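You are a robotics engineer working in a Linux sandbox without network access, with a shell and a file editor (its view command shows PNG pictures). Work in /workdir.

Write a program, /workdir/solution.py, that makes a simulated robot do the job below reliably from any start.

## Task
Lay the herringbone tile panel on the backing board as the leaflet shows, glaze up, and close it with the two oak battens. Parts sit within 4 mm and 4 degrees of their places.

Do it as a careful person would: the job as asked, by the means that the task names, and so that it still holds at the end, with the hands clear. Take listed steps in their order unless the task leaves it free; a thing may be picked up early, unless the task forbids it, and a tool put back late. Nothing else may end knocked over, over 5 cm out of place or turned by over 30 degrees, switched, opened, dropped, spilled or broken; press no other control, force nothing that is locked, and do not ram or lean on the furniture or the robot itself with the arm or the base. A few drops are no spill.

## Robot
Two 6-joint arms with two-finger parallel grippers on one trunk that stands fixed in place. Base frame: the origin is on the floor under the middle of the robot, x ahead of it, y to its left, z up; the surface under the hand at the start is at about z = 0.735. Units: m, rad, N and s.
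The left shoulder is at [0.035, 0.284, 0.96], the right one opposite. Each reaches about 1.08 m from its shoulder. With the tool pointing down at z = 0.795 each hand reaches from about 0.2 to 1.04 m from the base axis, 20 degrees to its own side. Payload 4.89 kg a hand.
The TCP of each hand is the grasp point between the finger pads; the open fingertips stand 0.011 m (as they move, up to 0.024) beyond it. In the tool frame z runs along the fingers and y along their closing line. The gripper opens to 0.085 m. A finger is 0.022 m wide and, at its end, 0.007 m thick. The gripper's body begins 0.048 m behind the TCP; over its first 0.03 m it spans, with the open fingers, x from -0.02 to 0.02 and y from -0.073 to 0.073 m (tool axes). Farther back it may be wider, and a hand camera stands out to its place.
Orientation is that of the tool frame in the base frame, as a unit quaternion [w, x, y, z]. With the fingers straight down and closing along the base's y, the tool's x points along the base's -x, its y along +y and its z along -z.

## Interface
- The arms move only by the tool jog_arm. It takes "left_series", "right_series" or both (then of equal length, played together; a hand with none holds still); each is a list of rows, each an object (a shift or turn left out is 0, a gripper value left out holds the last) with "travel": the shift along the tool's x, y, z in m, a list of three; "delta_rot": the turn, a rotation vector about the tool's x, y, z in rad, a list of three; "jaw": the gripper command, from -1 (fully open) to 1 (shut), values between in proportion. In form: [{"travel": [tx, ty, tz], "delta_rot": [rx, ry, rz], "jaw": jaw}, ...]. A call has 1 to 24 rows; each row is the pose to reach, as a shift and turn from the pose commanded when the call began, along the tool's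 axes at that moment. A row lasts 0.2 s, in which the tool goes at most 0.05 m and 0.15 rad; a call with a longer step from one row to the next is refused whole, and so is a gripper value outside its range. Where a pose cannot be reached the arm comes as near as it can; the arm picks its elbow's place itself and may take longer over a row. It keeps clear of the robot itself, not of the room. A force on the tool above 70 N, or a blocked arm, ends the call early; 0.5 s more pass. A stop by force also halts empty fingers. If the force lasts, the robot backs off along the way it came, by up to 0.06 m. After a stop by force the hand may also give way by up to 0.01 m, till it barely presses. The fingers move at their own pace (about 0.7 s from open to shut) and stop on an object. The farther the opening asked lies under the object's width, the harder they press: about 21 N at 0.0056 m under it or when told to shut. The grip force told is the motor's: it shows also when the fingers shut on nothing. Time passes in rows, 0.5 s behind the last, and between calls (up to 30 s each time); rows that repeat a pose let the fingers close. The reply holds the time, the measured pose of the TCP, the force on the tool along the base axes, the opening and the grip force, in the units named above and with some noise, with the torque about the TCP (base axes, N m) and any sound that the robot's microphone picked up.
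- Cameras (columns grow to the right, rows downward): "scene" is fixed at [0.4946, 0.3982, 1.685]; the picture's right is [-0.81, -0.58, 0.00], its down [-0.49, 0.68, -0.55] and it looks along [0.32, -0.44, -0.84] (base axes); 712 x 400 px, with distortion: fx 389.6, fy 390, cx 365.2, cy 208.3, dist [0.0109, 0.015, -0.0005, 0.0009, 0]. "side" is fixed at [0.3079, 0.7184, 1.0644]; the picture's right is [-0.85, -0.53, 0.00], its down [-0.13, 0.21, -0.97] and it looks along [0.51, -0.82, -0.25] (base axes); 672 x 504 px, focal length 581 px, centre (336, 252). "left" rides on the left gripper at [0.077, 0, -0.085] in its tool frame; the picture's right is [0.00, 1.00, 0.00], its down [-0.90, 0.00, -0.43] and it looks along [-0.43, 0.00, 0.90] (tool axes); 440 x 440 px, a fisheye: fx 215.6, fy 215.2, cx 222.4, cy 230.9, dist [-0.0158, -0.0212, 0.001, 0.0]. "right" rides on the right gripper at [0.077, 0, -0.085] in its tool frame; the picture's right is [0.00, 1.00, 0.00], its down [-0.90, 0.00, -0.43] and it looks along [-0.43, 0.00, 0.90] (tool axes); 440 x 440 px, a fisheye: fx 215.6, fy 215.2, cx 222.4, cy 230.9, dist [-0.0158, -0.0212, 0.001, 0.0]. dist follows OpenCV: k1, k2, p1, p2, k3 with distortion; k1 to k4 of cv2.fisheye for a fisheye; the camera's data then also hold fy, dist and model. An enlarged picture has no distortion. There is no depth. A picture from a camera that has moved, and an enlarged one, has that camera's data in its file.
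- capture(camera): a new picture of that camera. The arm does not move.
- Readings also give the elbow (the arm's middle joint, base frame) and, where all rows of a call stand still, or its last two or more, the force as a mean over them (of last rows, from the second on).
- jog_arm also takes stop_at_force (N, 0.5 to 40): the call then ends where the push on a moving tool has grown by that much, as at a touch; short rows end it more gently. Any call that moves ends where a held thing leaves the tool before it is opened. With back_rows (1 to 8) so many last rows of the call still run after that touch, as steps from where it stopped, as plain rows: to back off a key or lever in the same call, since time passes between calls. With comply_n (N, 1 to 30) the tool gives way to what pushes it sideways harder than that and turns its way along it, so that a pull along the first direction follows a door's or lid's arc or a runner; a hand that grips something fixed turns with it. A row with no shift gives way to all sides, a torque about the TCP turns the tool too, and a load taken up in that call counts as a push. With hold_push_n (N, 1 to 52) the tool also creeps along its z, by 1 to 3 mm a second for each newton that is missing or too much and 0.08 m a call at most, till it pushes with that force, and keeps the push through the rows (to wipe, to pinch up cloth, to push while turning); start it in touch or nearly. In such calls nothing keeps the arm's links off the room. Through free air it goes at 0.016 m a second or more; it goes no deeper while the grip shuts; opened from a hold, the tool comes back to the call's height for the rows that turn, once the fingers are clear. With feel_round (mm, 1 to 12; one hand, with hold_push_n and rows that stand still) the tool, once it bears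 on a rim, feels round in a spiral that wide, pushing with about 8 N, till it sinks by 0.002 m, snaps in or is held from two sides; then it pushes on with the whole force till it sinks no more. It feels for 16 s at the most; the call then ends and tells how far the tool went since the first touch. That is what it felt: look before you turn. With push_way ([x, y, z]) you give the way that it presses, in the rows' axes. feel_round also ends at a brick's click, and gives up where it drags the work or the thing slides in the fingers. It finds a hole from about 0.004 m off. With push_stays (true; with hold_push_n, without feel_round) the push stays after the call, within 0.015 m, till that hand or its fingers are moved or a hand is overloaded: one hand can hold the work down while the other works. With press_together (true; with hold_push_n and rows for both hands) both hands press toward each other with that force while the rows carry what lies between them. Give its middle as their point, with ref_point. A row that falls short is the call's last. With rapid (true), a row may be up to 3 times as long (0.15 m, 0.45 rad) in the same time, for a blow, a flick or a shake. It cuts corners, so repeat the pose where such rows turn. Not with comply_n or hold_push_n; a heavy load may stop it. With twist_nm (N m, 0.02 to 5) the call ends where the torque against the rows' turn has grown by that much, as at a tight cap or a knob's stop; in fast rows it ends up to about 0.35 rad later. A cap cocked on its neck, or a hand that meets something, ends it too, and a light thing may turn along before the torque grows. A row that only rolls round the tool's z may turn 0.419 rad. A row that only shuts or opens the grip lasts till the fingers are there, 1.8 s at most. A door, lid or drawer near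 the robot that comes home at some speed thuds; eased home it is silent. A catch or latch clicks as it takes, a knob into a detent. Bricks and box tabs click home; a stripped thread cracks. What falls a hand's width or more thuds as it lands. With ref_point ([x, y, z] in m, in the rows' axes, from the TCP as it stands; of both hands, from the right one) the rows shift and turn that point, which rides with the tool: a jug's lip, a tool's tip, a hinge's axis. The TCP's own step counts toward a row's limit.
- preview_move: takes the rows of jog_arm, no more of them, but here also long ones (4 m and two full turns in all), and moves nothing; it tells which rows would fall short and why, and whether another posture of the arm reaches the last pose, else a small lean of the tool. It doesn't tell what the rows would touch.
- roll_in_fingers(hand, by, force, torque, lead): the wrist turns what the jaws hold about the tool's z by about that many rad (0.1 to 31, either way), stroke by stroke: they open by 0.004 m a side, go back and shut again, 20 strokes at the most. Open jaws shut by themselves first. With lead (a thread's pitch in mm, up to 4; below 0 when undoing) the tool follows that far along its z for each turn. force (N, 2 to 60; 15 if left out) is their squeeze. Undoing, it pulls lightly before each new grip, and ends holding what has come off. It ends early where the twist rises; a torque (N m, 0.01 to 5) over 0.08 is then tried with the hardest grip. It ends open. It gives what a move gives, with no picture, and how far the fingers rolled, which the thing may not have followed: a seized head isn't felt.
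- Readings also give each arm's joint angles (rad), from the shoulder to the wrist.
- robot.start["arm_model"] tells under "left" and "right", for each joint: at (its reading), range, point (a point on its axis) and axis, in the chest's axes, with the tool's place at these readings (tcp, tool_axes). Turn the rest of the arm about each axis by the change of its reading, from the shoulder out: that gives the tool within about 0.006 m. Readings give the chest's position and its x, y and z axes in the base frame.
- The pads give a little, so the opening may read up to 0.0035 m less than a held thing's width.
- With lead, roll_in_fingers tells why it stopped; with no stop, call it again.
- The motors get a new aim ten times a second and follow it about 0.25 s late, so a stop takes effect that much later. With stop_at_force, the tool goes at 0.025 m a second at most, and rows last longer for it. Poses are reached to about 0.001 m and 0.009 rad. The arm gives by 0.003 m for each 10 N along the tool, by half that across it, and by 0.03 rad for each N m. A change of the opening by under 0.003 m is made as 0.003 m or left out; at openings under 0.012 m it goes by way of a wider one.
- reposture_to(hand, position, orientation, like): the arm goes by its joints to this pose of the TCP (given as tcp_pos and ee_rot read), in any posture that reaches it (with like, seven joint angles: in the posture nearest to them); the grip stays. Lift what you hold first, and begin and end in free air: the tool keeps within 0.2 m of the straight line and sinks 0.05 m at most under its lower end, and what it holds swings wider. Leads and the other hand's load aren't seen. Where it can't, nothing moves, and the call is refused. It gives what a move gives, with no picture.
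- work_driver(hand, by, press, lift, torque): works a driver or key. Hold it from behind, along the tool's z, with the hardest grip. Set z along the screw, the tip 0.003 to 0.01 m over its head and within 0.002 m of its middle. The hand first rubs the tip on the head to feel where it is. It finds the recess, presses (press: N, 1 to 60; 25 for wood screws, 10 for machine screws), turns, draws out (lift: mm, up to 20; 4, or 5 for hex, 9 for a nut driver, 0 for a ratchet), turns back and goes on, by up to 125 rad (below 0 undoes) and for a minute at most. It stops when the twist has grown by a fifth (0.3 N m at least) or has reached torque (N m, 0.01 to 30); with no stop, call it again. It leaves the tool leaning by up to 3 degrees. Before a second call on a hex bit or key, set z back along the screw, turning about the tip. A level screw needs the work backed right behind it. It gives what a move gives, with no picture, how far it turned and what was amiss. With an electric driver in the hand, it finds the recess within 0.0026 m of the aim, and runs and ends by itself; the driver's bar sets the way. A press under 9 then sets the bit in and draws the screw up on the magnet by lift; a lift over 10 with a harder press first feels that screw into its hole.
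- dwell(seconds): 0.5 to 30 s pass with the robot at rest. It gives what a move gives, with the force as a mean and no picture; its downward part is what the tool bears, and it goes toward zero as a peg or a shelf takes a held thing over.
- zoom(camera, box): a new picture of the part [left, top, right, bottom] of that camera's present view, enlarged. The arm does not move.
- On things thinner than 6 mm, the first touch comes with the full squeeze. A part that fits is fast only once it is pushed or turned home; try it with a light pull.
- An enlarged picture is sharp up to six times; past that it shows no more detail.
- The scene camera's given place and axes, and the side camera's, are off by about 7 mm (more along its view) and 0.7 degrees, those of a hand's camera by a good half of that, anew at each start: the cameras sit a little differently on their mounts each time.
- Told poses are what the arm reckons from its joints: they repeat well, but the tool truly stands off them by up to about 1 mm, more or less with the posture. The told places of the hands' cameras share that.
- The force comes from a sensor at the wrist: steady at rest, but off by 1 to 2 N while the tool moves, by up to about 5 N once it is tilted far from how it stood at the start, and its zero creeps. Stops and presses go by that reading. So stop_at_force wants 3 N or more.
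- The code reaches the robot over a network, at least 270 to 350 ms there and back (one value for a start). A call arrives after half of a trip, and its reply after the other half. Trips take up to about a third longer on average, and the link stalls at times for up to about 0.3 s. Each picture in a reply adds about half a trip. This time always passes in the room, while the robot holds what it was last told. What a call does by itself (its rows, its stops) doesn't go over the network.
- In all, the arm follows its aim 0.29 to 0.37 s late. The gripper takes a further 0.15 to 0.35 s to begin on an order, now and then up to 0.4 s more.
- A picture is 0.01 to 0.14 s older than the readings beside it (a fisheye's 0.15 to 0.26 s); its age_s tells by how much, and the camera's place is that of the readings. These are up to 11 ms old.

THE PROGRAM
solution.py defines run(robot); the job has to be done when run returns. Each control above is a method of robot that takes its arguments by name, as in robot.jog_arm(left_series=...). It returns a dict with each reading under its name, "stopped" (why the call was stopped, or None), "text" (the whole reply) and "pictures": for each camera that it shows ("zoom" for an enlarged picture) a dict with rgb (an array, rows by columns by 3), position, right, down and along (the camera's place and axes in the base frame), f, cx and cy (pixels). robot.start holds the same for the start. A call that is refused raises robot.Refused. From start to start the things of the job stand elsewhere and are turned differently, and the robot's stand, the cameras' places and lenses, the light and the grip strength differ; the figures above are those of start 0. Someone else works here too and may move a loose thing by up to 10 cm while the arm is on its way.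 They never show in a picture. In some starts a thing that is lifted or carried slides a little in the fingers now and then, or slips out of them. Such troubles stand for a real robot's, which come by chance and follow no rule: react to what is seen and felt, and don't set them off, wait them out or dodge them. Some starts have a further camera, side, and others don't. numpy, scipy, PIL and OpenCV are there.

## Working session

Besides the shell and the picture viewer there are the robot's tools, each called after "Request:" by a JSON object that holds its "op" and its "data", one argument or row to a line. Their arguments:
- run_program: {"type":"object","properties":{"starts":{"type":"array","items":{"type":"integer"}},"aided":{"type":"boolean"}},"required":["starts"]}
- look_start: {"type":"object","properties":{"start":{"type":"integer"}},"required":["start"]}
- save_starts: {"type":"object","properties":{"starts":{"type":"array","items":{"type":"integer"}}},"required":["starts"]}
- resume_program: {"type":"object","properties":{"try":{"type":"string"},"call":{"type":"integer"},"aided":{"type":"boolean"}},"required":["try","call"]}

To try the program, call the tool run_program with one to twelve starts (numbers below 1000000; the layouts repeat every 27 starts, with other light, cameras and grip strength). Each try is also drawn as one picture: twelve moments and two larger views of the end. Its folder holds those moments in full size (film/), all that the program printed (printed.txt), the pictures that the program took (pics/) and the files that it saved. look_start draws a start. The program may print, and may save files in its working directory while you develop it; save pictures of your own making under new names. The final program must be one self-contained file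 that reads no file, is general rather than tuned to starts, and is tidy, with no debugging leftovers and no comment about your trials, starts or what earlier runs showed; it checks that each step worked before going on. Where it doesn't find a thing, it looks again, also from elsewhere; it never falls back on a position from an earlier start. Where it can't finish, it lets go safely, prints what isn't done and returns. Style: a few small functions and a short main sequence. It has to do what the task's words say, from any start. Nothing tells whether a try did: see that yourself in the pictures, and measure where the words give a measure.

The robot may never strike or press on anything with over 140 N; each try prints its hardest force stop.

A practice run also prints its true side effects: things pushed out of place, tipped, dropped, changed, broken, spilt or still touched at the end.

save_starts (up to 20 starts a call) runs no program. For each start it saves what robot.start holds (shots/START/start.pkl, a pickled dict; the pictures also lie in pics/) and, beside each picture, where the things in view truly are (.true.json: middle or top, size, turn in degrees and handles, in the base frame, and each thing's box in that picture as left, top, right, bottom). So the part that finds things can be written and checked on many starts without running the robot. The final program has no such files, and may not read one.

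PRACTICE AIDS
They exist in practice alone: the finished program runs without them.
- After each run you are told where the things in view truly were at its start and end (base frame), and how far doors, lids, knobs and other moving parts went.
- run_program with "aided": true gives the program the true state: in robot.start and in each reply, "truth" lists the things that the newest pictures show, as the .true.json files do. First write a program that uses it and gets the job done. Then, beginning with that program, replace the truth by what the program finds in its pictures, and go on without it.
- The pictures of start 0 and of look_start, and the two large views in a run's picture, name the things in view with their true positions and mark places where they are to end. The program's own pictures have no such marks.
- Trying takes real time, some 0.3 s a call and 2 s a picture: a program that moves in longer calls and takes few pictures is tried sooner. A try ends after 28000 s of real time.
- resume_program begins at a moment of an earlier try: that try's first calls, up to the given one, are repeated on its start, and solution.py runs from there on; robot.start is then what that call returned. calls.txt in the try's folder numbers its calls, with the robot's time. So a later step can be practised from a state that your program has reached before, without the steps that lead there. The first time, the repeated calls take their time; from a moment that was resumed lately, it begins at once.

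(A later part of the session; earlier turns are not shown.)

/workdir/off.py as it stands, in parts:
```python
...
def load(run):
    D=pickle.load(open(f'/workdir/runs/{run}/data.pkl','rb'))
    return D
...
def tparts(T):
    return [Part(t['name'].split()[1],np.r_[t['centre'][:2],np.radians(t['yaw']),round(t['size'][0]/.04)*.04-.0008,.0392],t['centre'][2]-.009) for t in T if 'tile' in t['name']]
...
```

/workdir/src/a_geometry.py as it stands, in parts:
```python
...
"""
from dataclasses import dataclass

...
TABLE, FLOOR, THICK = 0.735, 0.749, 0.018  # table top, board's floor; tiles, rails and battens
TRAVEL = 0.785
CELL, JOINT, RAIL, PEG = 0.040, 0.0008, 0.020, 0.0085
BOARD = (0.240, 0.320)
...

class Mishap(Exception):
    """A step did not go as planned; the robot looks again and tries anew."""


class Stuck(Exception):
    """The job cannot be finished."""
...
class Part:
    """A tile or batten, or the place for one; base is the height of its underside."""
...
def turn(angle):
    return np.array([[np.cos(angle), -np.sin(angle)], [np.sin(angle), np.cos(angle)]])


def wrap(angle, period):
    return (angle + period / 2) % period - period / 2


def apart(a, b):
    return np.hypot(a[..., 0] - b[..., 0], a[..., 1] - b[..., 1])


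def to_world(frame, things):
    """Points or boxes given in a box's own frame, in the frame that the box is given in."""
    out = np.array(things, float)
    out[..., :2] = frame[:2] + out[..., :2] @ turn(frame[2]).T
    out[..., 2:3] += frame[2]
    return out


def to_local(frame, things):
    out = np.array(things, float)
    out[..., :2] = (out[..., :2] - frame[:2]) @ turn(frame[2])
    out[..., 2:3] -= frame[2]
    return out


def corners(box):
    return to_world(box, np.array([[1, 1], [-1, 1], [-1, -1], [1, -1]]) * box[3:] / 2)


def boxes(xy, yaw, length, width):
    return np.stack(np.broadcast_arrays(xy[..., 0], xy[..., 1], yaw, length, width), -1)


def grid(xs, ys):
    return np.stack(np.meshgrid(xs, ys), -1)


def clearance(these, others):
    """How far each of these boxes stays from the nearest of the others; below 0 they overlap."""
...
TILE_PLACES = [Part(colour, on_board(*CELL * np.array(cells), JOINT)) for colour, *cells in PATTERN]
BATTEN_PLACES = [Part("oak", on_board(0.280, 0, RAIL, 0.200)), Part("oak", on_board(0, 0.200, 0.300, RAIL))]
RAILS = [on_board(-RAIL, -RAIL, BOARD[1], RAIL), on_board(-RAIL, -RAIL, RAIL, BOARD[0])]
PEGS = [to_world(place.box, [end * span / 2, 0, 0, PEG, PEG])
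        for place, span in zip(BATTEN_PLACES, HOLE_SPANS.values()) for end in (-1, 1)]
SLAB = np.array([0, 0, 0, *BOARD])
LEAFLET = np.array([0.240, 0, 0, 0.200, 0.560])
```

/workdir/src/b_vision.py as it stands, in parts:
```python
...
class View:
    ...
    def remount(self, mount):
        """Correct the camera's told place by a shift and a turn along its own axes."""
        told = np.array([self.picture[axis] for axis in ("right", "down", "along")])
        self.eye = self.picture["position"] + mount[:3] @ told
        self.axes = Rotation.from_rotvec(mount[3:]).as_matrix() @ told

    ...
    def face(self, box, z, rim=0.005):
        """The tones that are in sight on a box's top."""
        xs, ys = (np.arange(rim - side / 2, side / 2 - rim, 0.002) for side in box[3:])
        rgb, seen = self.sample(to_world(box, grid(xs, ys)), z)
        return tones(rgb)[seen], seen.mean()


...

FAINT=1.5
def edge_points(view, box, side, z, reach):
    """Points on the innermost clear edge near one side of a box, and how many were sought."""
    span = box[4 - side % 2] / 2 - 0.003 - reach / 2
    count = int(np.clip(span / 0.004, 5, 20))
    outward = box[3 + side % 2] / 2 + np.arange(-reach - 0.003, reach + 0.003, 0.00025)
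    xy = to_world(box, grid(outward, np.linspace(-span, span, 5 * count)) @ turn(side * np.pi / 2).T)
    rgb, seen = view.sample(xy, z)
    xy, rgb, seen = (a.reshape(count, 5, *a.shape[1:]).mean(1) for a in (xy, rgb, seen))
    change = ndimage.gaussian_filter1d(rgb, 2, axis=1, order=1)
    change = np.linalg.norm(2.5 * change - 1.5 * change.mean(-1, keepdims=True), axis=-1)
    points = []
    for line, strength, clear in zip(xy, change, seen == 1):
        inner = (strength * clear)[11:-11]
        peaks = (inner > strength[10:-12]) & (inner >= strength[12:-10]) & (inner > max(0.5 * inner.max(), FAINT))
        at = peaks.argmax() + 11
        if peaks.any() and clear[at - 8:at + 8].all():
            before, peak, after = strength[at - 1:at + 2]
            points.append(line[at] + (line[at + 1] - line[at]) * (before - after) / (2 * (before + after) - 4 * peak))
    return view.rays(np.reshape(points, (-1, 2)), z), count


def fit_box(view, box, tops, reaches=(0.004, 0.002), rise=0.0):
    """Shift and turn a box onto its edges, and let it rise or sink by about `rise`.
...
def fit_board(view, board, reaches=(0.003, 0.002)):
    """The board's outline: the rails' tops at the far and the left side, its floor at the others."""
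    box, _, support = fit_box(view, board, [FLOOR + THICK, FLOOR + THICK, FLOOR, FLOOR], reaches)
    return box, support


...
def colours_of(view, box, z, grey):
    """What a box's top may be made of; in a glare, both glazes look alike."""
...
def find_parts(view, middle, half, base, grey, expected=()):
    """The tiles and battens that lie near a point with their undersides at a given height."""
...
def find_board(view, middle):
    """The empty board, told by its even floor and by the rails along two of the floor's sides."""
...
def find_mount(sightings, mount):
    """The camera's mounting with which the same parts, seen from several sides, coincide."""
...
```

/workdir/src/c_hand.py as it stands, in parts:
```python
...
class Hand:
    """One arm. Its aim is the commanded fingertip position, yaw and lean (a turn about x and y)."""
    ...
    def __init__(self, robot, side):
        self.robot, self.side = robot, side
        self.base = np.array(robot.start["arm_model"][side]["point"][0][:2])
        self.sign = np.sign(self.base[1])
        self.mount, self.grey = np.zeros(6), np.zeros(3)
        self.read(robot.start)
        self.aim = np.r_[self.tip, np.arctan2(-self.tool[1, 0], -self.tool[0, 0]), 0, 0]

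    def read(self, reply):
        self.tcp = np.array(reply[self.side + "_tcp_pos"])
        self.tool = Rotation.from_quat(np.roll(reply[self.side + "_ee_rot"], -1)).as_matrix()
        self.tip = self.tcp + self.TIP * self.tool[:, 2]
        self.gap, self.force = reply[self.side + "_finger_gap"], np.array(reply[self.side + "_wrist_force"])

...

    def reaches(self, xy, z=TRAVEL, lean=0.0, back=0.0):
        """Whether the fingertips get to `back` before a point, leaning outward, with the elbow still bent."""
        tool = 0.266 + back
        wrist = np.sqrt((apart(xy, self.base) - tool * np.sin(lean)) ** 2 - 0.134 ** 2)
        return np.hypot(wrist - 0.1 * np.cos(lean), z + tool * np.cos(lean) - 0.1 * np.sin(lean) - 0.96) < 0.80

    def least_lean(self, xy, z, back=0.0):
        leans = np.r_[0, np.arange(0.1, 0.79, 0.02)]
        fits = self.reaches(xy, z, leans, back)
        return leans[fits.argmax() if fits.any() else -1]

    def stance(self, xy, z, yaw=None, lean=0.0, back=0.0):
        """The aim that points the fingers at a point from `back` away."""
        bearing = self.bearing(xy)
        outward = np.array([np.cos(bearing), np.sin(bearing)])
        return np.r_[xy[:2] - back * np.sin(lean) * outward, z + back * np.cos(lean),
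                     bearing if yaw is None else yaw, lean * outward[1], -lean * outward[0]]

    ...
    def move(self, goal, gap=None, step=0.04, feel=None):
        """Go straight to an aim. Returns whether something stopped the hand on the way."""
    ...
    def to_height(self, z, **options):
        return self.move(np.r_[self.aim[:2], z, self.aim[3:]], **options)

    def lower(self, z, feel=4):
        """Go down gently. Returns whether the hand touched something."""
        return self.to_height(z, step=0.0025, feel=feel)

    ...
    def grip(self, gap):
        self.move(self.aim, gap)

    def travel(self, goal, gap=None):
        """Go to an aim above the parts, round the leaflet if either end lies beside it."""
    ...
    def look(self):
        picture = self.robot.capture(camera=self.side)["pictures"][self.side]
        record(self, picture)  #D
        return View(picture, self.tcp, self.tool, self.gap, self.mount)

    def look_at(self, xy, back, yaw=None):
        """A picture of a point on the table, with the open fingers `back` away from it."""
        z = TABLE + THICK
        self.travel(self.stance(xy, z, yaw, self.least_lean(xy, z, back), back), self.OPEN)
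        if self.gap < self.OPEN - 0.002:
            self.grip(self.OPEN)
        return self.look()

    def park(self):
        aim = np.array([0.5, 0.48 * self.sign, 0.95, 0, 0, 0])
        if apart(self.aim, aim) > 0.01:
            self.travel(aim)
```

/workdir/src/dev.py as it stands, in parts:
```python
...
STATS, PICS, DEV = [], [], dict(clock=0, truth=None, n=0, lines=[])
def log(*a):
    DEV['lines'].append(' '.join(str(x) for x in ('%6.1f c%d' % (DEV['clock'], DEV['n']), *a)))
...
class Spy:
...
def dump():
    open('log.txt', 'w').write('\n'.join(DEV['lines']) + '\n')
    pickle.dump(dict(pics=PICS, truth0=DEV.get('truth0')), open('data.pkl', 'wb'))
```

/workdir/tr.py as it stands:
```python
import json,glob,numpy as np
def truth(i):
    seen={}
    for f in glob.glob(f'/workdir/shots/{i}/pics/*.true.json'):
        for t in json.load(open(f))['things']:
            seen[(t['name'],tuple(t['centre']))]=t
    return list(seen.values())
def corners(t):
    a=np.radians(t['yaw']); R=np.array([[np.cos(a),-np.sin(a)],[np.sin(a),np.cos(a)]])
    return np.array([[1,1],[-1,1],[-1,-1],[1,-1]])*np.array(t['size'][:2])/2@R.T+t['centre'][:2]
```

```bash
cd /workdir; sed -i 's/^FAINT=1.5$//; s/max(0.5 \* inner.max(), FAINT)/max(0.5 * inner.max(), 2.5)/' src/b_vision.py; python - <<'E'
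p='src/b_vision.py'; s=open(p).read(); s=s.replace("\n\n\n\ndef edge_points","\n\n\ndef edge_points"); open(p,'w').write(s)
E
cat > src/d_job.py <<'E'

# ---------------------------------------------------------------- what lies where, and what can go where

def with_fingers(box):
    """The ground that the shut fingers cover when they hold a box by its middle."""
    return boxes(box, box[..., 2], 0.022, box[..., 4] + 0.014)


class Bench:
    """The board, the loose parts and the places that are filled, as last seen."""

    def __init__(self, board):
        self.board, self.loose, self.laid, self.top = board, [], [], None

    def where(self, place):
        return to_world(self.board, place.box)

    def obstacles(self, base, without=None):
        """The boxes that stand in the way of a part that lies at this height."""
        fixed = [SLAB, LEAFLET] if base < FLOOR else RAILS + PEGS + [place.box for place in self.laid]
        loose = [part.box for part in self.loose if part is not without and part.top > base + 0.002]
        return loose + list(to_world(self.board, fixed)) * (base <= FLOOR)

    def on_table(self, spots):
        """Whether boxes lie within the ground that the parts took up at first."""
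        return self.top.find_simplex(spots[..., :2]) >= 0

    def notice(self, hand, view, middle, half, bases=(TABLE, FLOOR)):
        """Take in the loose parts that a picture shows near a point, and return them."""
        seen, slab = [], to_world(self.board, SLAB)
        for base in bases:
            if base > TABLE and clearance(np.r_[middle[:2], 0, 0, 0], slab) > half:
                continue
            expected = [part for part in self.loose if part.base == base and apart(part.box, middle) < half]
            taken = self.obstacles(base)[-2 if base == TABLE else -6 - len(self.laid):][:None if base > TABLE else 1]
            for part in find_parts(view, middle, half, base, hand.grey, expected):
                borne = base == TABLE or clearance(part.box * [1, 1, 1, 0, 0], slab) < 0
                if borne and clearance(part.box, taken + [other.box for other in seen]) > -0.005:
                    seen.append(part)
        self.loose = [part for part in self.loose if clearance(part.box, [new.box for new in seen]) > -0.005] + seen
        return seen

    def grasp(self, part):
        """The yaw of the hand that leaves most room beside the fingers, and that room."""
        yaws = wrap(part.box[2] + np.arange(0, np.pi - 0.1, part.period), np.pi)
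        rooms = clearance(with_fingers(boxes(part.box, yaws, *part.box[3:])), self.obstacles(part.base, part))
        best = np.argmax(np.minimum(rooms, 0.012) - 0.001 * abs(yaws))
        return yaws[best], rooms[best]

    def slides_home(self, spots, place, part):
        """Whether tiles at these spots of the board have a free way to a place."""
        home = self.where(place)
        way = home + np.linspace(0.2, 1, 5).reshape(5, *[1] * spots.ndim) * (spots - home) * [1, 1, 0, 0, 0]
        return clearance(way, self.obstacles(FLOOR, part)).min(0) > -0.0005

    def landing(self, hand, part, place):
        """Where a hand can set a tile down beside its place, and how high it must hold it."""
        offsets = grid(np.r_[2:20, 20:100:4], np.arange(2, 20)).reshape(-1, 2) / 1000
        yaws = place.box[2] + np.arange(0, np.pi - 0.1, place.period)
        local = boxes(place.box[:2] - offsets, yaws[:, None], *place.box[3:]).reshape(-1, 5)
        spots, others = to_world(self.board, local), self.obstacles(FLOOR, part)
        usable = hand.reaches(spots) & (abs(local[:, :2]) < SLAB[3:] / 2 - 0.02).all(1) & self.slides_home(spots, place, part)
        room, hold = clearance(spots, others), DEEP
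        if place is not TILE_PLACES[-1]:
            room = np.minimum(room, clearance(with_fingers(spots), others) - 0.002)
        else:
            hold = SHALLOW
        score = np.where(usable & (room > 0.0028), np.minimum(room, 0.005) - 0.1 * apart(local, place.box), -1)
        return (Part(part.colour, spots[score.argmax()]), hold) if score.max() > -1 else None

    def free_spot(self, part, hands, liking):
        """The best liked spot of the table, clear of everything, that these hands reach."""
        xy = grid(np.arange(0.5, 1, 0.01), np.arange(-0.7, 0.7, 0.01)).reshape(-1, 2)
        spots = boxes(xy, np.array([[0], [np.pi / 2]]), *part.box[3:]).reshape(-1, 5)
        spots = spots[self.on_table(spots) & np.all([hand.reaches(spots, spare=0.008) for hand in hands], 0)]
        others = self.obstacles(TABLE, part)
        room = np.minimum(clearance(spots, others), clearance(with_fingers(spots), others) - 0.002)
        score = np.where(room > 0.006, np.minimum(room, 0.02) + 0.03 * liking(spots), -1)
        return Part(part.colour, spots[score.argmax()], TABLE) if score.max() > -1 else None

    def drag_goal(self, hand, part):
        """The nearest spot to which a part can be slid in a straight line and then be gripped."""
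        lengths, angles = np.arange(0, 0.26, 0.005), np.radians(np.arange(0, 360, 10))
        xy = part.box[:2] + lengths[:, None, None] * np.c_[np.cos(angles), np.sin(angles)]
        spots, others = boxes(xy, *part.box[2:]), self.obstacles(part.base, part)
        margins = np.minimum(0.005, [clearance(part.box, other) - 0.0005 for other in others])
        free = np.logical_and.accumulate(np.all([clearance(spots, other) > margin for other, margin in zip(others, margins)], 0))
        room = np.max([clearance(with_fingers(spots + [0, 0, yaw, 0, 0]), others) for yaw in np.arange(0, 3, part.period)], 0)
        good = free & (room > 0.009) & hand.reaches(xy, spare=0.008) & self.on_table(spots)
        cost = np.where(good, lengths[:, None] - 2 * np.minimum(clearance(spots, others), 0.02), 1)
        return spots.reshape(-1, 5)[cost.argmin()] if good.any() else None


# ---------------------------------------------------------------- the work

class Fitter:
    """The robot at its bench."""

    def __init__(self, robot):
        self.hands = [Hand(robot, "right"), Hand(robot, "left")]
        self.hand, self.bench = self.hands[0], None

    def use(self, hand):
        for other in self.hands:
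            if other is not hand:
                other.park()
        self.hand = hand
        return hand

    def nearest_hand(self, xy):
        return min(self.hands, key=lambda hand: apart(hand.base, xy))

    def locate_board(self):
        for x, y in (0.86, -0.06), (0.82, -0.2), (0.84, 0.08), (0.9, -0.1), (0.75, 0):
            middle = np.array([x, y])
            hand = self.use(self.hands[int(y > 0)])
            board = find_board(hand.look_at(middle, 0.2, 0), middle)
            if board is not None:
                return board
        raise Stuck("the backing board was not found")

    def survey(self, hand, shift=0.0):
        """Look over the hand's side of the table, true up its camera, and note the parts."""
        bench, views = self.bench, []
        self.use(hand)
        for x, y, back, yaw in SURVEY:
            spot = bench.board[:2] + [x + shift / 2, hand.sign * (y + shift)]
            views.append((hand.look_at(spot, back, -hand.sign * yaw), spot))
        if not hand.grey.any():
            hand.grey = np.median(views[0][0].face(bench.board, FLOOR, 0.04)[0], 0)
            for _ in range(2):
                sightings = [(view, part) for view, spot in views for part in find_parts(view, spot, 0.22, TABLE, hand.grey)]
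                hand.mount = find_mount(sightings, hand.mount)
                for view, _ in views:
                    view.remount(hand.mount)
            bench.board = fit_board(views[0][0], bench.board, (0.009, 0.005, 0.003))[0]
        for view, spot in views:
            bench.notice(hand, view, spot, 0.22, (TABLE, FLOOR, FLOOR + THICK)[:3 if bench.top else 1])

    def missing(self):
        wanted = [place.kind for place in TILE_PLACES + BATTEN_PLACES if place not in self.bench.laid]
        return Counter(wanted) - Counter(part.kind for part in self.bench.loose)

    def take_stock(self):
        self.bench = bench = Bench(self.locate_board())
        for shift in 0, 0.08:
            for hand in self.hands:
                if not shift or self.missing():
                    self.survey(hand, shift)
        ground = [to_world(bench.board, SLAB)] + [part.box for part in bench.loose]
        bench.top = Delaunay(np.concatenate([corners(box) for box in ground] if False else [corners(ground[0])] + [box[None, :2] for box in ground]))
        log('STOCK', bench.board[:3] * 1000, self.missing(), [(p.kind, p.box[:2] * 1000) for p in bench.loose])  #D
        DEV['stock'] = (bench.board.copy(), [(p.colour, p.box.copy()) for p in bench.loose])  #D

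    def find_again(self, hand, part, yaw=None):
        """Look at a part from close by, and return it as it lies now."""
        view = self.use(hand).look_at(part.box[:2], 0.08 if part.colour != "oak" else 0.11, yaw)
        for new in self.bench.notice(hand, view, part.box[:2], 0.13, sorted({TABLE, FLOOR, part.base})):
            if new.kind == part.kind and apart(new.box, part.box) < 0.008 and abs(wrap(new.box[2] - part.box[2], part.period)) < 0.2:
                log('found', new.kind, (new.box - part.box)[:2] * 1000)  #D
                return new
        if part in self.bench.loose:
            self.bench.loose.remove(part)
        raise Mishap("the part is not where it was")

    def pick(self, hand, part, hold):
        """Grip a part by its sides, with the fingertips `hold` above its underside, and lift it."""
        part = self.find_again(hand, part, self.bench.grasp(part)[0])
        yaw, room = self.bench.grasp(part)
        if room < 0.0035:
            raise Mishap("there is no room for the fingers")
        yaw = hand.aim[3] + wrap(yaw - hand.aim[3], np.pi)
        hand.travel(hand.stance(part.box, max(TRAVEL, part.top + 0.012), yaw), part.box[4] + min(room, 0.016))
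        if hand.lower(part.base + hold):
            raise Mishap("the fingers met something")
        hand.grip(0)
        if abs(hand.gap - part.box[4] + 0.001) > 0.003:
            hand.grip(min(hand.gap + 0.006, hand.OPEN))
            raise Mishap("the fingers did not get the part")
        self.bench.loose.remove(part)
        hand.held, hand.hold = part, hold
        hand.rise()

    def line_up(self, hand, goal, aside=(0, 0)):
        """Bring the held part over a goal by sight. Returns the hand's height when the part touches down."""
        bench, part = self.bench, hand.held
        local = to_local(bench.board, goal.box)
        yaw = hand.aim[3] + wrap(goal.box[2] - hand.aim[3], np.pi)
        hand.travel(hand.stance(goal.box[:2] + aside, TRAVEL, wrap(yaw, 1.5 * np.pi) if abs(yaw) > 2.3 and False else yaw - np.pi * np.sign(yaw) * (abs(yaw) > 2)))
        view, top = hand.look(), hand.tip[2] - hand.hold + THICK
        if goal.base == FLOOR:
            bench.board, support = fit_board(view, bench.board)
            log('board', bench.board[:3] * 1000, support)  #D
            goal.box = to_world(bench.board, local)
        box, rise, support = fit_box(view, boxes(hand.tip, hand.aim[3], *part.box[3:]), top, (0.008, 0.004, 0.002), 0.005)
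        log('held', to_local(np.r_[hand.tip[:2], hand.aim[3]], box)[:3] * 1000, 'rise %.1f' % (rise * 1000), support)  #D
        wanted = np.r_[goal.box[:2], box[2] + wrap(goal.box[2] - box[2], np.pi)]
        x, y, yaw = to_world(wanted, to_local(box, np.r_[hand.tip[:2], hand.aim[3]]))
        hand.travel(np.r_[x, y, TRAVEL, yaw, 0, 0])
        return goal.base + hand.hold - rise

    def release(self, hand, goal):
        hand.grip(goal.box[4] + 0.005)
        hand.held = None
        self.bench.loose.append(goal)
        hand.rise()

    def put(self, hand, goal):
        """Set the held part down. Held by its upper half, it is let go just above its neighbours."""
        for _ in range(3):
            down = self.line_up(hand, goal)
            if hand.hold == SHALLOW and goal.base == FLOOR:
                if not hand.lower(FLOOR + THICK + 0.001):
                    return self.release(hand, goal)
            elif hand.lower(goal.base - 0.002) and hand.tip[2] < down + 0.008:
                return self.release(hand, goal)
        raise Mishap("the part does not go down")

    def slide(self, hand, part, goal):
        """Press a fingertip on a part and take it along to a goal."""
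        lean = max(hand.least_lean(box, part.top) for box in (part.box, goal))
        twist = np.clip(wrap(goal[2] - part.box[2], part.period), -0.5, 0.5)
        start = hand.stance(part.box, part.top, lean=lean)
        start[:3] += 0.011 * np.array([np.cos(start[3]) * np.cos(lean), np.sin(start[3]) * np.cos(lean), np.sin(lean)]) * (lean > 0)
        hand.travel(start + [0, 0, 0.018, 0, 0, 0], 0)
        if hand.gap > 0.002:
            hand.grip(0)
        free = hand.force[2]
        if not hand.lower(start[2] - 0.005) or hand.tip[2] > start[2] + 0.006:
            raise Mishap("the fingertip did not find the part's top")
        for _ in range(3):
            if hand.force[2] - free < 2.5:
                hand.to_height(hand.aim[2] - 0.001)
        spin, before = turn(twist), hand.tip[:2]
        wanted = goal[:2] + spin @ (before - part.box[:2])
        end = np.r_[hand.aim[:2] + wanted - before, hand.aim[2], hand.aim[3] + twist, spin @ hand.aim[4:]]
        if not hand.move(end, step=0.005, feel=10) and apart(hand.tip, wanted) > 0.0006:
            hand.move(np.r_[hand.aim[:2] + wanted - hand.tip[:2], hand.aim[2:]])
        part.box = np.r_[part.box[:2] + goal[:2] - part.box[:2] + hand.tip[:2] - wanted, part.box[2] + twist, part.box[3:]]
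        hand.to_height(start[2] + 0.03)

    def offsets(self, hand, part, place):
        """Measure a part on the board: how far each corner lies toward the rails from where it belongs."""
        bench = self.bench
        view = hand.look_at(part.box[:2], 0.11)
        bench.board, board_support = fit_board(view, bench.board)
        box, _, support = fit_box(view, part.box, part.top, (0.005, 0.003, 0.002))
        log('board', bench.board[:3] * 1000, board_support, 'part moved', (box - part.box)[:3] * 1000, support, colours_of(view, box, part.top, hand.grey))  #D
        if part.colour not in colours_of(view, box, part.top, hand.grey) or min(support[::2].max(), support[1::2].max()) < 0.6:
            raise Mishap("the part is not where it should be")
        part.box, local = box, to_local(bench.board, box)
        local[2] = place.box[2] + wrap(local[2] - place.box[2], place.period)
        log('OFF', place.kind, (local - place.box)[:3] * 1000, true_off(part, place))  #D
        return corners(local) - corners(place.box)

    def slide_home(self, part, place):
        """Slide a tile to its place, a hair toward the rails, so that it leaves room for what follows."""
        hand = self.use(self.hand if self.hand.reaches(self.bench.where(place), lean=0.4) else self.nearest_hand(part.box))
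        for attempt in range(7):
            off = self.offsets(hand, part, place)
            if off.min() > -0.0005 - 0.0002 * attempt and off.max() < 0.0028:
                self.bench.loose.remove(part)
                return self.bench.laid.append(place)
            inward = -0.003 if abs(off).max() > 0.025 else 0.001
            self.slide(hand, part, to_world(self.bench.board, place.box + [inward, inward, 0, 0, 0]))
        raise Mishap("the tile does not slide home")

    def next_move(self, part, place):
        """What brings a part nearer to its place: a cost and the step, or None."""
        bench = self.bench
        if part.base == FLOOR and place.colour != "oak" and apart(part.box, bench.where(place)) < 0.12:
            if abs(wrap(part.box[2] - bench.where(place)[2], part.period)) < 0.3 and bench.slides_home(part.box, place, part):
                return -1, lambda: self.slide_home(part, place)
        cost = -0.5 * (part.base > TABLE) + 0.1 * part.box[0]
        pickers = [hand for hand in self.hands if hand.reaches(part.box) and bench.grasp(part)[1] > 0.005]
        if place.colour == "oak":
            layers = {hand: (place, SHALLOW) for hand in self.hands if hand.reaches(bench.where(place))}
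        else:
            layers = {hand: landing for hand in self.hands if (landing := bench.landing(hand, part, place))}
        for hand in pickers:
            if hand in layers:
                goal, hold = layers[hand]
                if place.colour == "oak":
                    return cost, lambda: self.peg_on(hand, part, place)
                return cost + apart(goal.box, bench.where(place)), lambda: self.carry(hand, part, goal, hold)
        if pickers and layers:
            spot = bench.free_spot(part, self.hands, lambda spots: -apart(spots, part.box))
            return spot and (cost + 1, lambda: self.carry(pickers[0], part, spot))
        hand = self.nearest_hand(part.box)
        goal = None if pickers else bench.drag_goal(hand, part)
        return None if goal is None else (cost + 1.5, lambda: self.drag(hand, part))

    def carry(self, hand, part, goal, hold=DEEP):
        log('CARRY', hand.side, part.kind, part.box[:3] * 1000, '->', goal.box[:3] * 1000, goal.base)  #D
        self.pick(hand, part, hold)
        self.put(hand, goal)

    def drag(self, hand, part):
        log('DRAG', hand.side, part.kind, part.box[:3] * 1000)  #D
        part = self.find_again(hand, part)
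        goal = self.bench.drag_goal(hand, part)
        if goal is not None:
            self.slide(hand, part, goal)

    def make_room(self, wanted):
        """Move the part that lies nearest to a hemmed-in one out of its way."""
        bench, hand = self.bench, self.nearest_hand(wanted.box)
        log('ROOM', wanted.kind, wanted.box[:3] * 1000)  #D
        ahead = wanted.box[:2] + 0.05 * (hand.base - wanted.box[:2])
        for part in sorted((part for part in bench.loose if part is not wanted), key=lambda part: clearance(np.r_[ahead, 0, 0, 0], part.box)):
            hand = self.nearest_hand(part.box)
            if hand.reaches(part.box) and bench.grasp(part)[1] > 0.005:
                spot = bench.free_spot(part, [hand], lambda spots: np.minimum(apart(spots, wanted.box), 0.4))
                if spot and apart(spot.box, part.box) > 0.05:
                    return self.carry(hand, part, spot)
            elif bench.drag_goal(hand, part) is not None:
                return self.drag(hand, part)
        raise Stuck("no way was found to fetch it")

    def peg_on(self, hand, part, place):
        """Lower a batten onto its pegs and press it home."""
        bench = self.bench
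        log('PEG', hand.side, part.kind, part.box[:3] * 1000)  #D
        self.pick(hand, part, SHALLOW)
        goal = Part("oak", bench.where(place))
        for outward in 0.0007, 0.0012, 0.0002, 0.0018:
            goal.box = to_world(bench.board, place.box - [outward, outward, 0, 0, 0])
            self.line_up(hand, goal, to_world(bench.board * [0, 0, 1, 0, 0], [0.025, 0.025] * (abs(place.box[:2]) > 0.1)))
            if not hand.lower(FLOOR + THICK + 0.0015, 8) or hand.tip[2] < FLOOR + THICK + 0.004:
                break
        else:
            raise Mishap("the batten does not go onto its pegs")
        self.release(hand, goal)
        for peg in (peg for peg in to_world(bench.board, PEGS) if clearance(peg, goal.box) < 0):
            spot = goal.box[:2] + 0.75 * (peg[:2] - goal.box[:2])
            hand.travel(hand.stance(spot, TRAVEL + 0.005, hand.aim[3]), 0)
            hand.lower(FLOOR + THICK - 0.008, 15)
            log('PRESSED %.1f' % ((hand.tip[2] - FLOOR - THICK) * 1000))  #D
        off = self.offsets(hand, goal, place)
        bench.loose.remove(goal)
        bench.laid.append(place)

    def recover(self):
        """Put down what is still held, and look where the hand was."""
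        hand, bench = self.hand, self.bench
        spot = hand.tip[:2]
        hand.rise()
        if hand.held and hand.gap > 0.01:
            goal = bench.free_spot(hand.held, [hand], lambda spots: -apart(spots, spot))
            hand.travel(hand.stance(goal.box, TRAVEL, wrap(goal.box[2], np.pi + 0.1)))
            hand.lower(TABLE)
            self.release(hand, goal)
        hand.held = None
        bench.notice(hand, hand.look_at(spot, 0.16), spot, 0.18, (TABLE, FLOOR, FLOOR + THICK))

    def lay(self, place):
        """Work on one place until its part sits in it."""
        bench, searches = self.bench, iter([0, 0.08, -0.12])
        for _ in range(20):
            try:
                parts = [part for part in bench.loose if part.kind == place.kind]
                moves = [move for part in parts if (move := self.next_move(part, place))]
                if moves:
                    min(moves, key=lambda move: move[0])[1]()
                elif parts:
                    self.make_room(min(parts, key=lambda part: part.box[0]))
                elif (shift := next(searches, None)) is None:
                    raise Stuck("its part was not found")
                else:
                    for hand in self.hands:
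                        self.survey(hand, shift)
            except Mishap as mishap:
                log('MISHAP', mishap)  #D
                self.recover()
            if place in bench.laid:
                return
        raise Stuck("it failed again and again")


def run(robot):
    fitter = Fitter(robot)
    try:
        fitter.take_stock()
        for place in TILE_PLACES + BATTEN_PLACES:
            log('PLACE', (TILE_PLACES + BATTEN_PLACES).index(place), place.kind)  #D
            fitter.lay(place)
    except (Stuck, Mishap, robot.Refused) as reason:
        print("Not done:", reason)
    for hand in fitter.hands:
        hand.park()
E
python - <<'E'
p='/workdir/src/a_geometry.py'; s=open(p).read()
s=s.replace("from dataclasses","from collections import Counter\nfrom dataclasses").replace("TRAVEL = 0.785\n","""TRAVEL = 0.787  # fingertip height at which a held part clears the panel
DEEP, SHALLOW = 0.002, 0.009  # fingertips above the underside of a gripped part
""")
s=s.replace("\n\n\nclass Mishap","""

# Views of one side of the table: ahead of and beside the board's middle, distance, the hand's yaw.
SURVEY = [(-0.06, 0.05, 0.16, 0), (-0.13, 0.33, 0.16, 0), (0.03, 0.33, 0.16, 0), (0.17, 0.35, 0.16, 0),
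          (-0.03, 0.30, 0.11, 1.6), (-0.07, 0.28, 0.11, 2.6), (-0.05, 0.30, 0.11, -1.6)]


class Mishap""")
open(p,'w').write(s)
p='/workdir/src/c_hand.py'; s=open(p).read()
s=s.replace("lean=0.0, back=0.0):\n        \"\"\"Whether","lean=0.0, back=0.0, spare=0.0):\n        \"\"\"Whether").replace("- 0.96) < 0.80","- 0.96) < 0.80 - spare")
s=s.replace("        self.read(robot.start)\n","        self.held, self.hold = None, DEEP\n        self.read(robot.start)\n",1)
open(p,'w').write(s)
E
cat >> src/dev.py <<'E'
def true_off(part, place):
    T = [t for t in DEV['truth'] or [] if np.hypot(*(np.array(t['centre'][:2]) - part.box[:2])) < .015]
    return 'truth-seen %s tilt %s' % ((np.array(T[0]['centre'][:2]) - part.box[:2]) * 1000, T[0]['tilt']) if T else ''
E
cat > src/tail.py <<'E'
real_run = run
def run(robot):
    try: real_run(Spy(robot))
    except Exception: log(traceback.format_exc()); print(traceback.format_exc())
    print('\n'.join(l for l in DEV['lines'] if 'MISHAP' in l or 'STOP' in l or 'RESYNC' in l)[:1500])
    dump()
E
sed -i "s/truth0=DEV.get('truth0'))/truth0=DEV.get('truth0'), stock=DEV.get('stock'))/" src/dev.py
cat > build.sh <<'E'
cd /workdir; cat src/a_geometry.py src/b_vision.py src/c_hand.py src/d_job.py src/dev.py src/tail.py > solution.py; python -c "import solution"
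E
sh build.sh
```

```text
(no output)
```

```bash
cd /workdir; cat > plan_test.py <<'E'
from off import *
from tr import truth
import pickle
class R: start=pickle.load(open('shots/0/start.pkl','rb'))
class F(Fitter):
    def use(s,h): s.hand=h; return h
    def carry(s,hand,part,goal,hold=DEEP):
        s.ev.append(hand.side[0].upper() if goal.base==FLOOR else 'h'); s.bench.loose.remove(part); s.bench.loose.append(goal); s.hand=hand
    def drag(s,hand,part): s.ev.append('d'); part.box=s.bench.drag_goal(hand,part)
    def make_room(s,w): s.ev.append('!'); Fitter.make_room(s,w)
    def slide_home(s,part,place):
        d=apart(part.box,s.bench.where(place)); s.ev.append('%d '%(d*100) if d>.025 else ' '); s.bench.loose.remove(part); s.bench.laid.append(place)
    def peg_on(s,hand,part,place): s.ev.append('P'+hand.side[0]); s.bench.loose.remove(part); s.bench.laid.append(place)
    def survey(s,*a): pass
def layout(k,rng):
    T=tparts(truth(k)); ys=np.array([t.box[1] for t in T]); 
    best=max(np.arange(-.245,.06,.05),key=lambda y:clearance(np.r_[.85,y,0,.24,.32],[t.box for t in T]))
    b=Bench(np.r_[.85,best,0,.24,.32]); b.loose=T
    for c,L,W,xr,yr in (('oak',.3,.02,(.62,.71),(-.15,.15)),('oak',.2,.02,(.6,.71),(-.2,.2)),('green',.0392,.0392,(.75,1.05),(.2,.4))):
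        for n in range(20000):
            box=np.r_[rng.uniform(*xr),best+rng.uniform(*yr),np.pi/2+rng.normal()*.08 if c=='oak' else rng.uniform(0,3),L,W]
            if clearance(box,[t.box for t in b.loose]+[to_world(b.board,SLAB)])>.018-n*1e-6: break
        b.loose.append(Part(c,box,TABLE))
    g=[to_world(b.board,SLAB)]+[p.box for p in b.loose]; b.top=Delaunay(np.concatenate([corners(g[0])]+[x[None,:2] for x in g]))
    return b
for k in range(27):
    f=F(R); f.bench=layout(k,np.random.default_rng(k+int(sys.argv[1]))); f.ev=[]; t=time.time()
    try:
        for p in TILE_PLACES+BATTEN_PLACES: f.lay(p)
    except Stuck as e: f.ev.append('STUCK '+str(e))
    print('%2d %5.2f %.0fs'%(k,f.bench.board[1],time.time()-t),''.join(f.ev),flush=True)
E
time python plan_test.py 0
```

```text
 0 -0.10 2s L6 R3 R L dR R R R R hR R R dhR R hR dL dR PrPr
 1  0.05 2s L L2 L L L hL L R L L3 R3 R4 R dR R L dL PrPr
 2 -0.05 3s hL3 R6 L R dR R L R R R dR dR dhR hR R L dhR PrPr
 3 -0.10 2s R7 R3 R L L R L R R R R dhR R R hR L dR PrPr
 4 -0.05 2s L3 R6 L L R R R L R R hR R dhR dR R dL R PrPr
 5 -0.05 2s L3 R6 L L R R R R R L9 dhR R dhR R R L dR PrPr
 6 -0.05 3s hL3 R6 L R R R R R R R hR dR hR dhR R L dhR PrPr
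 7  0.05 3s hL L2 L L hL hL L R L L3 R3 R4 dL6 L R R dL PrPr
 8 -0.15 2s R5 R R L R R L R R R R dR dhR dR R R dhR PrPr
 9 -0.05 2s L3 R6 L L R R R R R L9 dhR R dhR dR R L dR PrPr
10 -0.10 2s R7 R3 R L R dR R R R R dhR dhR hR R hR L dR PrPr
11  0.00 2s L L4 L L R R R R R L5 L9 R dhR R R R dR PrPr
12 -0.05 2s L3 R6 L L R R R R R L9 hR R dhR R R L dR PrPr
13  0.00 2s L L4 R7 L L R R R R L5 dL9 dR R R R dL dR PrPr
14 -0.10 2s L6 R3 R L R R R R R R hR R dhR dR hR L dR PrPr
15 -0.05 3s hL3 R6 L R R dL R R R R hR dR dhR hR R L dR PrPr
16  0.00 2s hL L4 L L L R R R L R dL9 dR dR dR R R dL PrPr
17 -0.15 2s R5 R R R R R L R R R R dR dhR hR R hR dhR PrPr
18 -0.05 2s L3 R6 L L dL R R L R R dhR R dR R R L dR PrPr
19 -0.05 2s hL3 R6 L L L R R R R !d!hdL9 hR R dR R R L dR PrPr
20 -0.05 2s hL3 R6 L R dL R L R R R dR R dR hR R L dhR PrPr
21 -0.15 3s R5 R R L R dL R R R R hR dR dhR R R hR dR PrPr
22 -0.10 3s R7 R3 R L dR R R R R R hR dhR dhR R hR L dR PrPr
23 -0.05 3s hL3 R6 L L L dR R R R R dhR dhR R R R L dR PrPr
24 -0.15 2s R5 R R L R R R R R R !d!hdhR R dhR R R R dR PrPr
25 -0.05 3s hL3 R6 L R L dR L R R L9 R dhR dR dhR R L dR PrPr
26 -0.15 3s R5 R R R R R R R R R hR dhR !hdhR R hR hR dR PrPr
real	1m6.863s
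user	1m1.378s
sys	0m6.909s
```

Request:
{"op": "run_program", "data": {
  "starts": [0,1],
  "aided": true
}}

```text
start 0: the program ran to its end; ended at 1294 s after 610 calls; force stops 0; side effects: none; picture: runs/011_start0/film.png
truly, at the start (base frame, m): long cream tile middle [0.819, 0.122, 0.744], turned 1.0 degrees; long cream tile middle [0.661, -0.32, 0.744], turned 0.0 degrees; long cream tile middle [0.678, 0.196, 0.744], turned 4.0 degrees; long green tile middle [0.697, -0.387, 0.744], turned -5.0 degrees; long green tile middle [0.683, 0.267, 0.744], turned -3.0 degrees; long green tile middle [0.665, -0.494, 0.744], turned 21.0 degrees; long green tile middle [0.982, 0.219, 0.744], turned -69.0 degrees; short cream tile middle [0.822, -0.303, 0.744], turned 1.0 degrees; short cream tile middle [0.633, 0.108, 0.744], turned -81.0 degrees; short green tile middle [0.825, -0.418, 0.744], turned -10.0 degrees; short green tile middle [0.819, 0.256, 0.744], turned -23.0 degrees; square cream tile middle [1.086, -0.371, 0.744], turned -100.0 degrees; square cream tile middle [0.926, -0.433, 0.744], turned -105.0 degrees; square cream tile middle [0.898, -0.338, 0.744], turned -94.0 degrees; square cream tile middle [0.878, 0.184, 0.744], turned 4.0 degrees; square green tile middle [0.976, -0.343, 0.744], turned 71.0 degrees
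truly, at the end (base frame, m): long cream tile middle [0.89, -0.133, 0.758], turned 0.0 degrees; long cream tile middle [0.812, -0.053, 0.758], turned 0.0 degrees; long cream tile middle [0.851, -0.094, 0.758], turned 0.0 degrees; long green tile middle [0.891, -0.014, 0.758], turned -90.0 degrees; long green tile middle [0.683, 0.267, 0.744], turned -3.0 degrees; long green tile middle [0.931, -0.054, 0.758], turned 90.0 degrees; long green tile middle [0.982, 0.219, 0.744], turned -69.0 degrees; short cream tile middle [0.911, -0.175, 0.758], turned 1.0 degrees; short cream tile middle [0.79, -0.014, 0.758], turned 0.0 degrees; short green tile middle [0.825, -0.418, 0.744], turned -10.0 degrees; short green tile middle [0.851, 0.006, 0.758], turned -90.0 degrees; square cream tile middle [1.086, -0.371, 0.744], turned -100.0 degrees; square cream tile middle [0.931, -0.214, 0.758], turned 180.0 degrees; square cream tile middle [0.77, 0.026, 0.758], turned -90.0 degrees; square cream tile middle [0.931, 0.026, 0.758], turned 90.0 degrees; square green tile middle [0.81, 0.026, 0.758], turned 90.0 degrees
Not done: its part was not found
 470.6 c220 MISHAP the part does not go down
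 616.3 c299 MISHAP the part is not where it was
 737.7 c365 RESYNC [-0.  0. -0.]
 808.2 c404 RESYNC [ 0. -0.  0.]
 842.9 c418 RESYNC [-0.  0. -0.]
 962.7 c488 RESYNC [ 0. -0.  0.]
1001.4 c507 RESYNC [-0. -0.  0.]
1010.6 c513 RESYNC [ 0. -0. -0.]
1103.9 c543 RESYNC [-0.  0. -0.]
1103.9 c544 MISHAP the part is not where it was
1112.4 c547 RESYNC [ 0. -0.  0.]
1115.5 c549 RESYNC [ 0. -0.  0.]
1151.0 c562 RESYNC [-0. -0.  0.]
1198.7 c579 RESYNC [-0.  0. -0.]
1202.7 c581 RESYNC [0. 0. 0.]

start 1: the program ran to its end; ended at 1130 s after 511 calls; force stops 0; side effects: none; picture: runs/011_start1/film.png
truly, at the start (base frame, m): long cream tile middle [0.686, 0.275, 0.744], turned -6.0 degrees; long cream tile middle [0.634, -0.106, 0.744], turned -87.0 degrees; long cream tile middle [0.669, 0.347, 0.744], turned 2.0 degrees; long green tile middle [0.686, -0.225, 0.744], turned -1.0 degrees; long green tile middle [0.692, 0.414, 0.744], turned 3.0 degrees; long green tile middle [0.688, -0.326, 0.744], turned -77.0 degrees; long green tile middle [0.839, 0.273, 0.744], turned -6.0 degrees; short cream tile middle [0.872, -0.159, 0.744], turned -7.0 degrees; short cream tile middle [0.801, 0.34, 0.744], turned -4.0 degrees; short green tile middle [0.985, -0.212, 0.744], turned 85.0 degrees; short green tile middle [0.829, 0.412, 0.744], turned -1.0 degrees; square cream tile middle [0.833, -0.297, 0.744], turned 17.0 degrees; square cream tile middle [0.922, -0.228, 0.744], turned -98.0 degrees; square cream tile middle [0.739, -0.163, 0.744], turned -70.0 degrees; square cream tile middle [1.081, 0.272, 0.744], turned -153.0 degrees; square green tile middle [0.937, -0.299, 0.744], turned 14.0 degrees
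truly, at the end (base frame, m): long cream tile middle [0.686, 0.275, 0.744], turned -6.0 degrees; long cream tile middle [0.634, -0.106, 0.744], turned -87.0 degrees; long cream tile middle [0.669, 0.347, 0.744], turned 2.0 degrees; long green tile middle [0.931, 0.095, 0.758], turned -90.0 degrees; long green tile middle [0.891, 0.136, 0.758], turned 90.0 degrees; long green tile middle [0.688, -0.326, 0.744], turned -78.0 degrees; long green tile middle [0.839, 0.273, 0.744], turned -6.0 degrees; short cream tile middle [0.872, -0.159, 0.744], turned -7.0 degrees; short cream tile middle [0.801, 0.34, 0.744], turned -4.0 degrees; short green tile middle [0.985, -0.212, 0.744], turned 85.0 degrees; short green tile middle [0.849, 0.155, 0.758], turned -90.0 degrees; square cream tile middle [0.634, 0.147, 0.753], turned -162.0 degrees; square cream tile middle [0.621, 0.207, 0.755], turned -104.0 degrees; square cream tile middle [0.931, 0.175, 0.758], turned -90.0 degrees; square cream tile middle [0.69, 0.161, 0.78], turned 180.0 degrees; square green tile middle [0.81, 0.176, 0.758], turned 90.0 degrees
Not done: its part was not found
 307.7 c133 MISHAP the part is not where it should be
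 473.8 c228 MISHAP the part does not go down
 490.8 c237 MISHAP the part is not where it was
 562.3 c267 MISHAP the part is not where it should be
 620.3 c293 RESYNC [-0. -0. -0.]
 652.4 c312 MISHAP the part does not go down
 666.2 c321 MISHAP the part is not where it was
 674.2 c324 RESYNC [0. 0. 0.]
 710.9 c338 RESYNC [-0. -0. -0.]
 743.3 c357 MISHAP the part does not go down
 756.9 c366 MISHAP the part is not where it was
 819.6 c399 MISHAP the part does not go down
 833.6 c408 MISHAP the part is not where it was
 936.1 c444 MISHAP the part is not where it was
 997.8 c468 RESYNC [ 0. -0.  0.]
1083.8 c496 RESYNC [-0.  0. -0.]
```

```bash
cd /workdir; grep -v "   mv\|   pic" runs/011_start0/log.txt | cut -c1-170 | head -75
```

```text
  31.0 c18 mount [-1.7  1.4 -1.2  4.7  6.8  4.6] n 36 mad 0.12405537746734696
  31.0 c18 mount [-1.8  1.6 -1.3  4.5  6.4  4.9] n 36 mad 0.12686626076147123
  82.3 c34 mount [ 1.2  2.9  4.5 -3.4 -3.7  7.7] n 31 mad 0.12063135965317828
  82.3 c34 mount [ 1.1  3.   4.6 -4.  -4.4  8.1] n 39 mad 0.13406335205039682
 176.1 c66 STOCK [849.5 -96.    2.4] Counter({('oak', 15): 1}) [(('oak', 10), array([ 617.2, -170.3])), (('cream', 2), array([1086.8, -370.5])), (('cream', 6), array([ 66
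 176.1 c66 PLACE 0 ('cream', 2)
 176.1 c66 CARRY left ('cream', 2) [876.7 183.3  69.1] -> [ 869.2   19.  1573.2] 0.749
 186.6 c68 found ('cream', 2) [0.5 0.2]
 201.5 c74 board [849.5 -96.    2.8] [0.5 0.  0.5 0. ]
 201.5 c74 held [-1.3 -0.   5.1] rise 1.5 [1. 0. 1. 0.]
 215.0 c80 board [849.5 -94.8   2.3] [0.1 1.  0.9 0. ] part moved [-1.3  1.7 -3.5] [1. 1. 1. 1.] ['cream']
 215.0 c80 OFF ('cream', 2) [-61.4  -4.5  -3. ] truth-seen [1.1 0.3] tilt 0
 228.3 c87 board [849.7 -95.    0.5] [0.2 0.9 0.7 0. ] part moved [-1.5  0.2 -2.1] [1. 1. 1. 1.] ['cream']
 228.3 c87 OFF ('cream', 2) [-5.1 -2.9 -0.3] truth-seen [ 0.4 -0.1] tilt 0
 242.4 c97 board [849.9 -94.6   0.9] [0.2 0.9 0.4 0. ] part moved [-0.7 -0.8 -1.3] [1. 1. 1. 1.] ['cream']
 242.4 c97 OFF ('cream', 2) [ 0.4 -0.2 -1.7] truth-seen [-0.2  0.7] tilt 0
 242.4 c97 PLACE 1 ('green', 6)
 242.4 c97 CARRY right ('green', 6) [ 665.2 -493.7  372.7] -> [ 893.9  -69.6 1571.7] 0.749
 250.3 c100 found ('green', 6) [0.5 0.2]
 265.8 c106 board [850.5 -94.6  11.5] [0.5 0.  0.4 0. ]
 265.8 c106 held [-1.  -0.8 -7.5] rise -0.1 [0.  0.4 1.  0.4]
 278.2 c112 board [850.6 -94.7   3. ] [0.2 0.1 0.8 0.8] part moved [ 0.3 -0.2  4.9] [1. 1. 1. 1.] ['green']
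 278.2 c112 OFF ('green', 6) [-36.  -14.7  13.3] truth-seen [-0.6 -0.7] tilt 0
 293.1 c121 board [851.3 -94.4   5.5] [0.3 0.3 0.5 0.6] part moved [-1.1 -1.4 69.1] [1. 1. 1. 1.] ['green']
 293.1 c121 OFF ('green', 6) [-4.2 -4.  66.6] truth-seen [-1. -1.] tilt 0
 305.2 c129 board [851.4 -94.8   5.1] [0.3 0.3 0.4 0.5] part moved [-0.4 -0.3  2.1] [1. 1. 1. 1.] ['green']
 305.2 c129 OFF ('green', 6) [0.5 1.3 2.5] truth-seen [-1.7 -0.9] tilt 0
 305.2 c129 PLACE 2 ('green', 6)
 305.2 c129 CARRY right ('green', 6) [ 697.3 -386.4 3052.9] -> [ 873.1  -23.7 1575.9] 0.749
 308.9 c131 found ('green', 6) [0.6 0.4]
 323.8 c137 board [850.9 -94.2   2.6] [0.  1.  0.3 0. ]
 323.8 c137 held [-1.5  1.9 -0.9] rise 1.0 [0.  0.4 1.  0.4]
 336.9 c143 board [850.7 -94.1  -1.6] [0.  0.9 0.7 0.5] part moved [-0.5  0.9  1.9] [1. 1. 1. 1.] ['green']
 336.9 c143 OFF ('green', 6) [-18.6  -8.1   6.1] truth-seen [-1.2 -0.7] tilt 0
 350.5 c152 board [851.4 -94.5   5.9] [0.3 0.6 0.6 0.5] part moved [-1.7 -1.6 20.3] [1.  1.  1.  0.8] ['green']
 350.5 c152 OFF ('green', 6) [-0.4 -0.1 12.8] truth-seen [-1.5 -0.7] tilt 0
 361.5 c159 board [850.8 -93.9  -1.3] [0.1 0.9 0.6 0.5] part moved [-0.3 -0.3  3.8] [1.  1.  1.  0.7] ['green']
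 361.5 c159 OFF ('green', 6) [ 0.1  0.3 11. ] truth-seen [-1.1 -1.3] tilt 0
 361.5 c159 PLACE 3 ('green', 4)
 361.5 c159 CARRY left ('green', 4) [ 818.5  256.4 2751.3] -> [ 836.9    1.1 1569.5] 0.749
 370.2 c162 found ('green', 4) [ 0.1 -0.1]
 384.9 c168 board [850.4 -94.8   2.1] [0.1 0.9 0.2 0. ]
 384.9 c168 held [-0.4  0.   7.1] rise -1.0 [0.6 0.2 1.  0.2]
 396.4 c174 board [849.7 -94.9   0.6] [0.1 0.8 0.9 0. ] part moved [ 0.9 -0.4 -5.8] [1. 1. 1. 1.] ['green']
 396.4 c174 OFF ('green', 4) [-12.6  -5.3  -4.3] truth-seen [-0.1  0.2] tilt 0
 410.1 c183 board [849.7 -94.9   1. ] [0.1 0.9 0.9 0. ] part moved [ -1.1  -1.1 -29.8] [1. 1. 1. 1.] ['green']
 410.1 c183 OFF ('green', 4) [ -0.1  -0.6 -30.2] truth-seen [0.5 0.5] tilt 0
 423.7 c192 board [849.4 -94.6   0.9] [0.2 0.9 0.9 0. ] part moved [ -0.9  -1.2 -27.7] [1. 1. 1. 1.] ['green']
 423.7 c192 OFF ('green', 4) [ -0.   -0.6 -27.6] truth-seen [0.7 0.2] tilt 0
 435.4 c200 board [849.9 -94.9   1.5] [0.1 0.8 0.9 0. ] part moved [  0.2  -1.5 -25. ] [1. 1. 1. 1.] ['green']
 435.4 c200 OFF ('green', 4) [  0.2  -0.4 -25.6] truth-seen [0.  0.3] tilt 0
 435.4 c200 PLACE 4 ('green', 2)
 435.4 c200 CARRY left ('green', 2) [903.4 247.1   1.3] -> [804.7  11.1   1.5] 0.749
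 438.4 c202 found ('green', 2) [-0.4 -0.3]
 451.6 c208 board [849.6 -94.7   1.1] [0.  0.3 0.8 0. ]
 451.6 c208 held [-9.6  3.9 -0.5] rise 14.7 [0.8 0.2 1.  0.8]
 458.7 c213 board [849.5 -94.8   1.3] [0.  0.3 0.8 0. ]
 458.7 c213 held [-9.5  3.8  1.9] rise 14.4 [0.8 0.2 1.  0.8]
 465.7 c218 board [849.4 -95.    2.5] [0.  0.3 0.8 0. ]
 465.7 c218 held [-10.5   3.7  -5.6] rise 15.3 [0.8 0.2 1.  0.8]
 470.6 c220 MISHAP the part does not go down
 482.5 c227 DRAG right ('green', 2) [ 977.8 -341.8 1244.7]
 494.0 c231 found ('green', 2) [0.5 0.3]
 507.1 c238 CARRY right ('green', 2) [ 952.8 -356.8 1239. ] -> [804.2  10.9   2.5] 0.749
 508.9 c240 found ('green', 2) [-1.4 -1. ]
 523.8 c246 board [851.3 -93.    2.7] [0.  0.3 0.8 0. ]
 523.8 c246 held [  1.    5.7 -12.4] rise -0.1 [0.2 0.  1.  0.4]
 534.5 c252 board [850.7 -94.6   1. ] [0.  0.5 0.9 0.5] part moved [-2.7 -3.9 18.5] [1. 1. 1. 1.] ['green']
 534.5 c252 OFF ('green', 2) [ -7.3 -16.3  20.2] truth-seen [-1.3 -1. ] tilt 0
 547.8 c261 board [851.  -94.6   2.3] [0.1 0.8 0.8 0.4] part moved [ -0.2   0.1 -15.9] [1. 1. 1. 1.] ['green']
 547.8 c261 OFF ('green', 2) [  0.2   1.3 -17.2] truth-seen [-1.  -1.6] tilt 0
 547.8 c261 PLACE 5 ('cream', 2)
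 547.8 c261 CARRY right ('cream', 2) [ 899.6 -337.1  -62.7] -> [767.8  13.2   2.3] 0.749
 551.5 c263 found ('cream', 2) [-0.1  0.4]
 567.3 c269 board [851.9 -96.1   2.1] [0.  0.  0.9 0.2]
```

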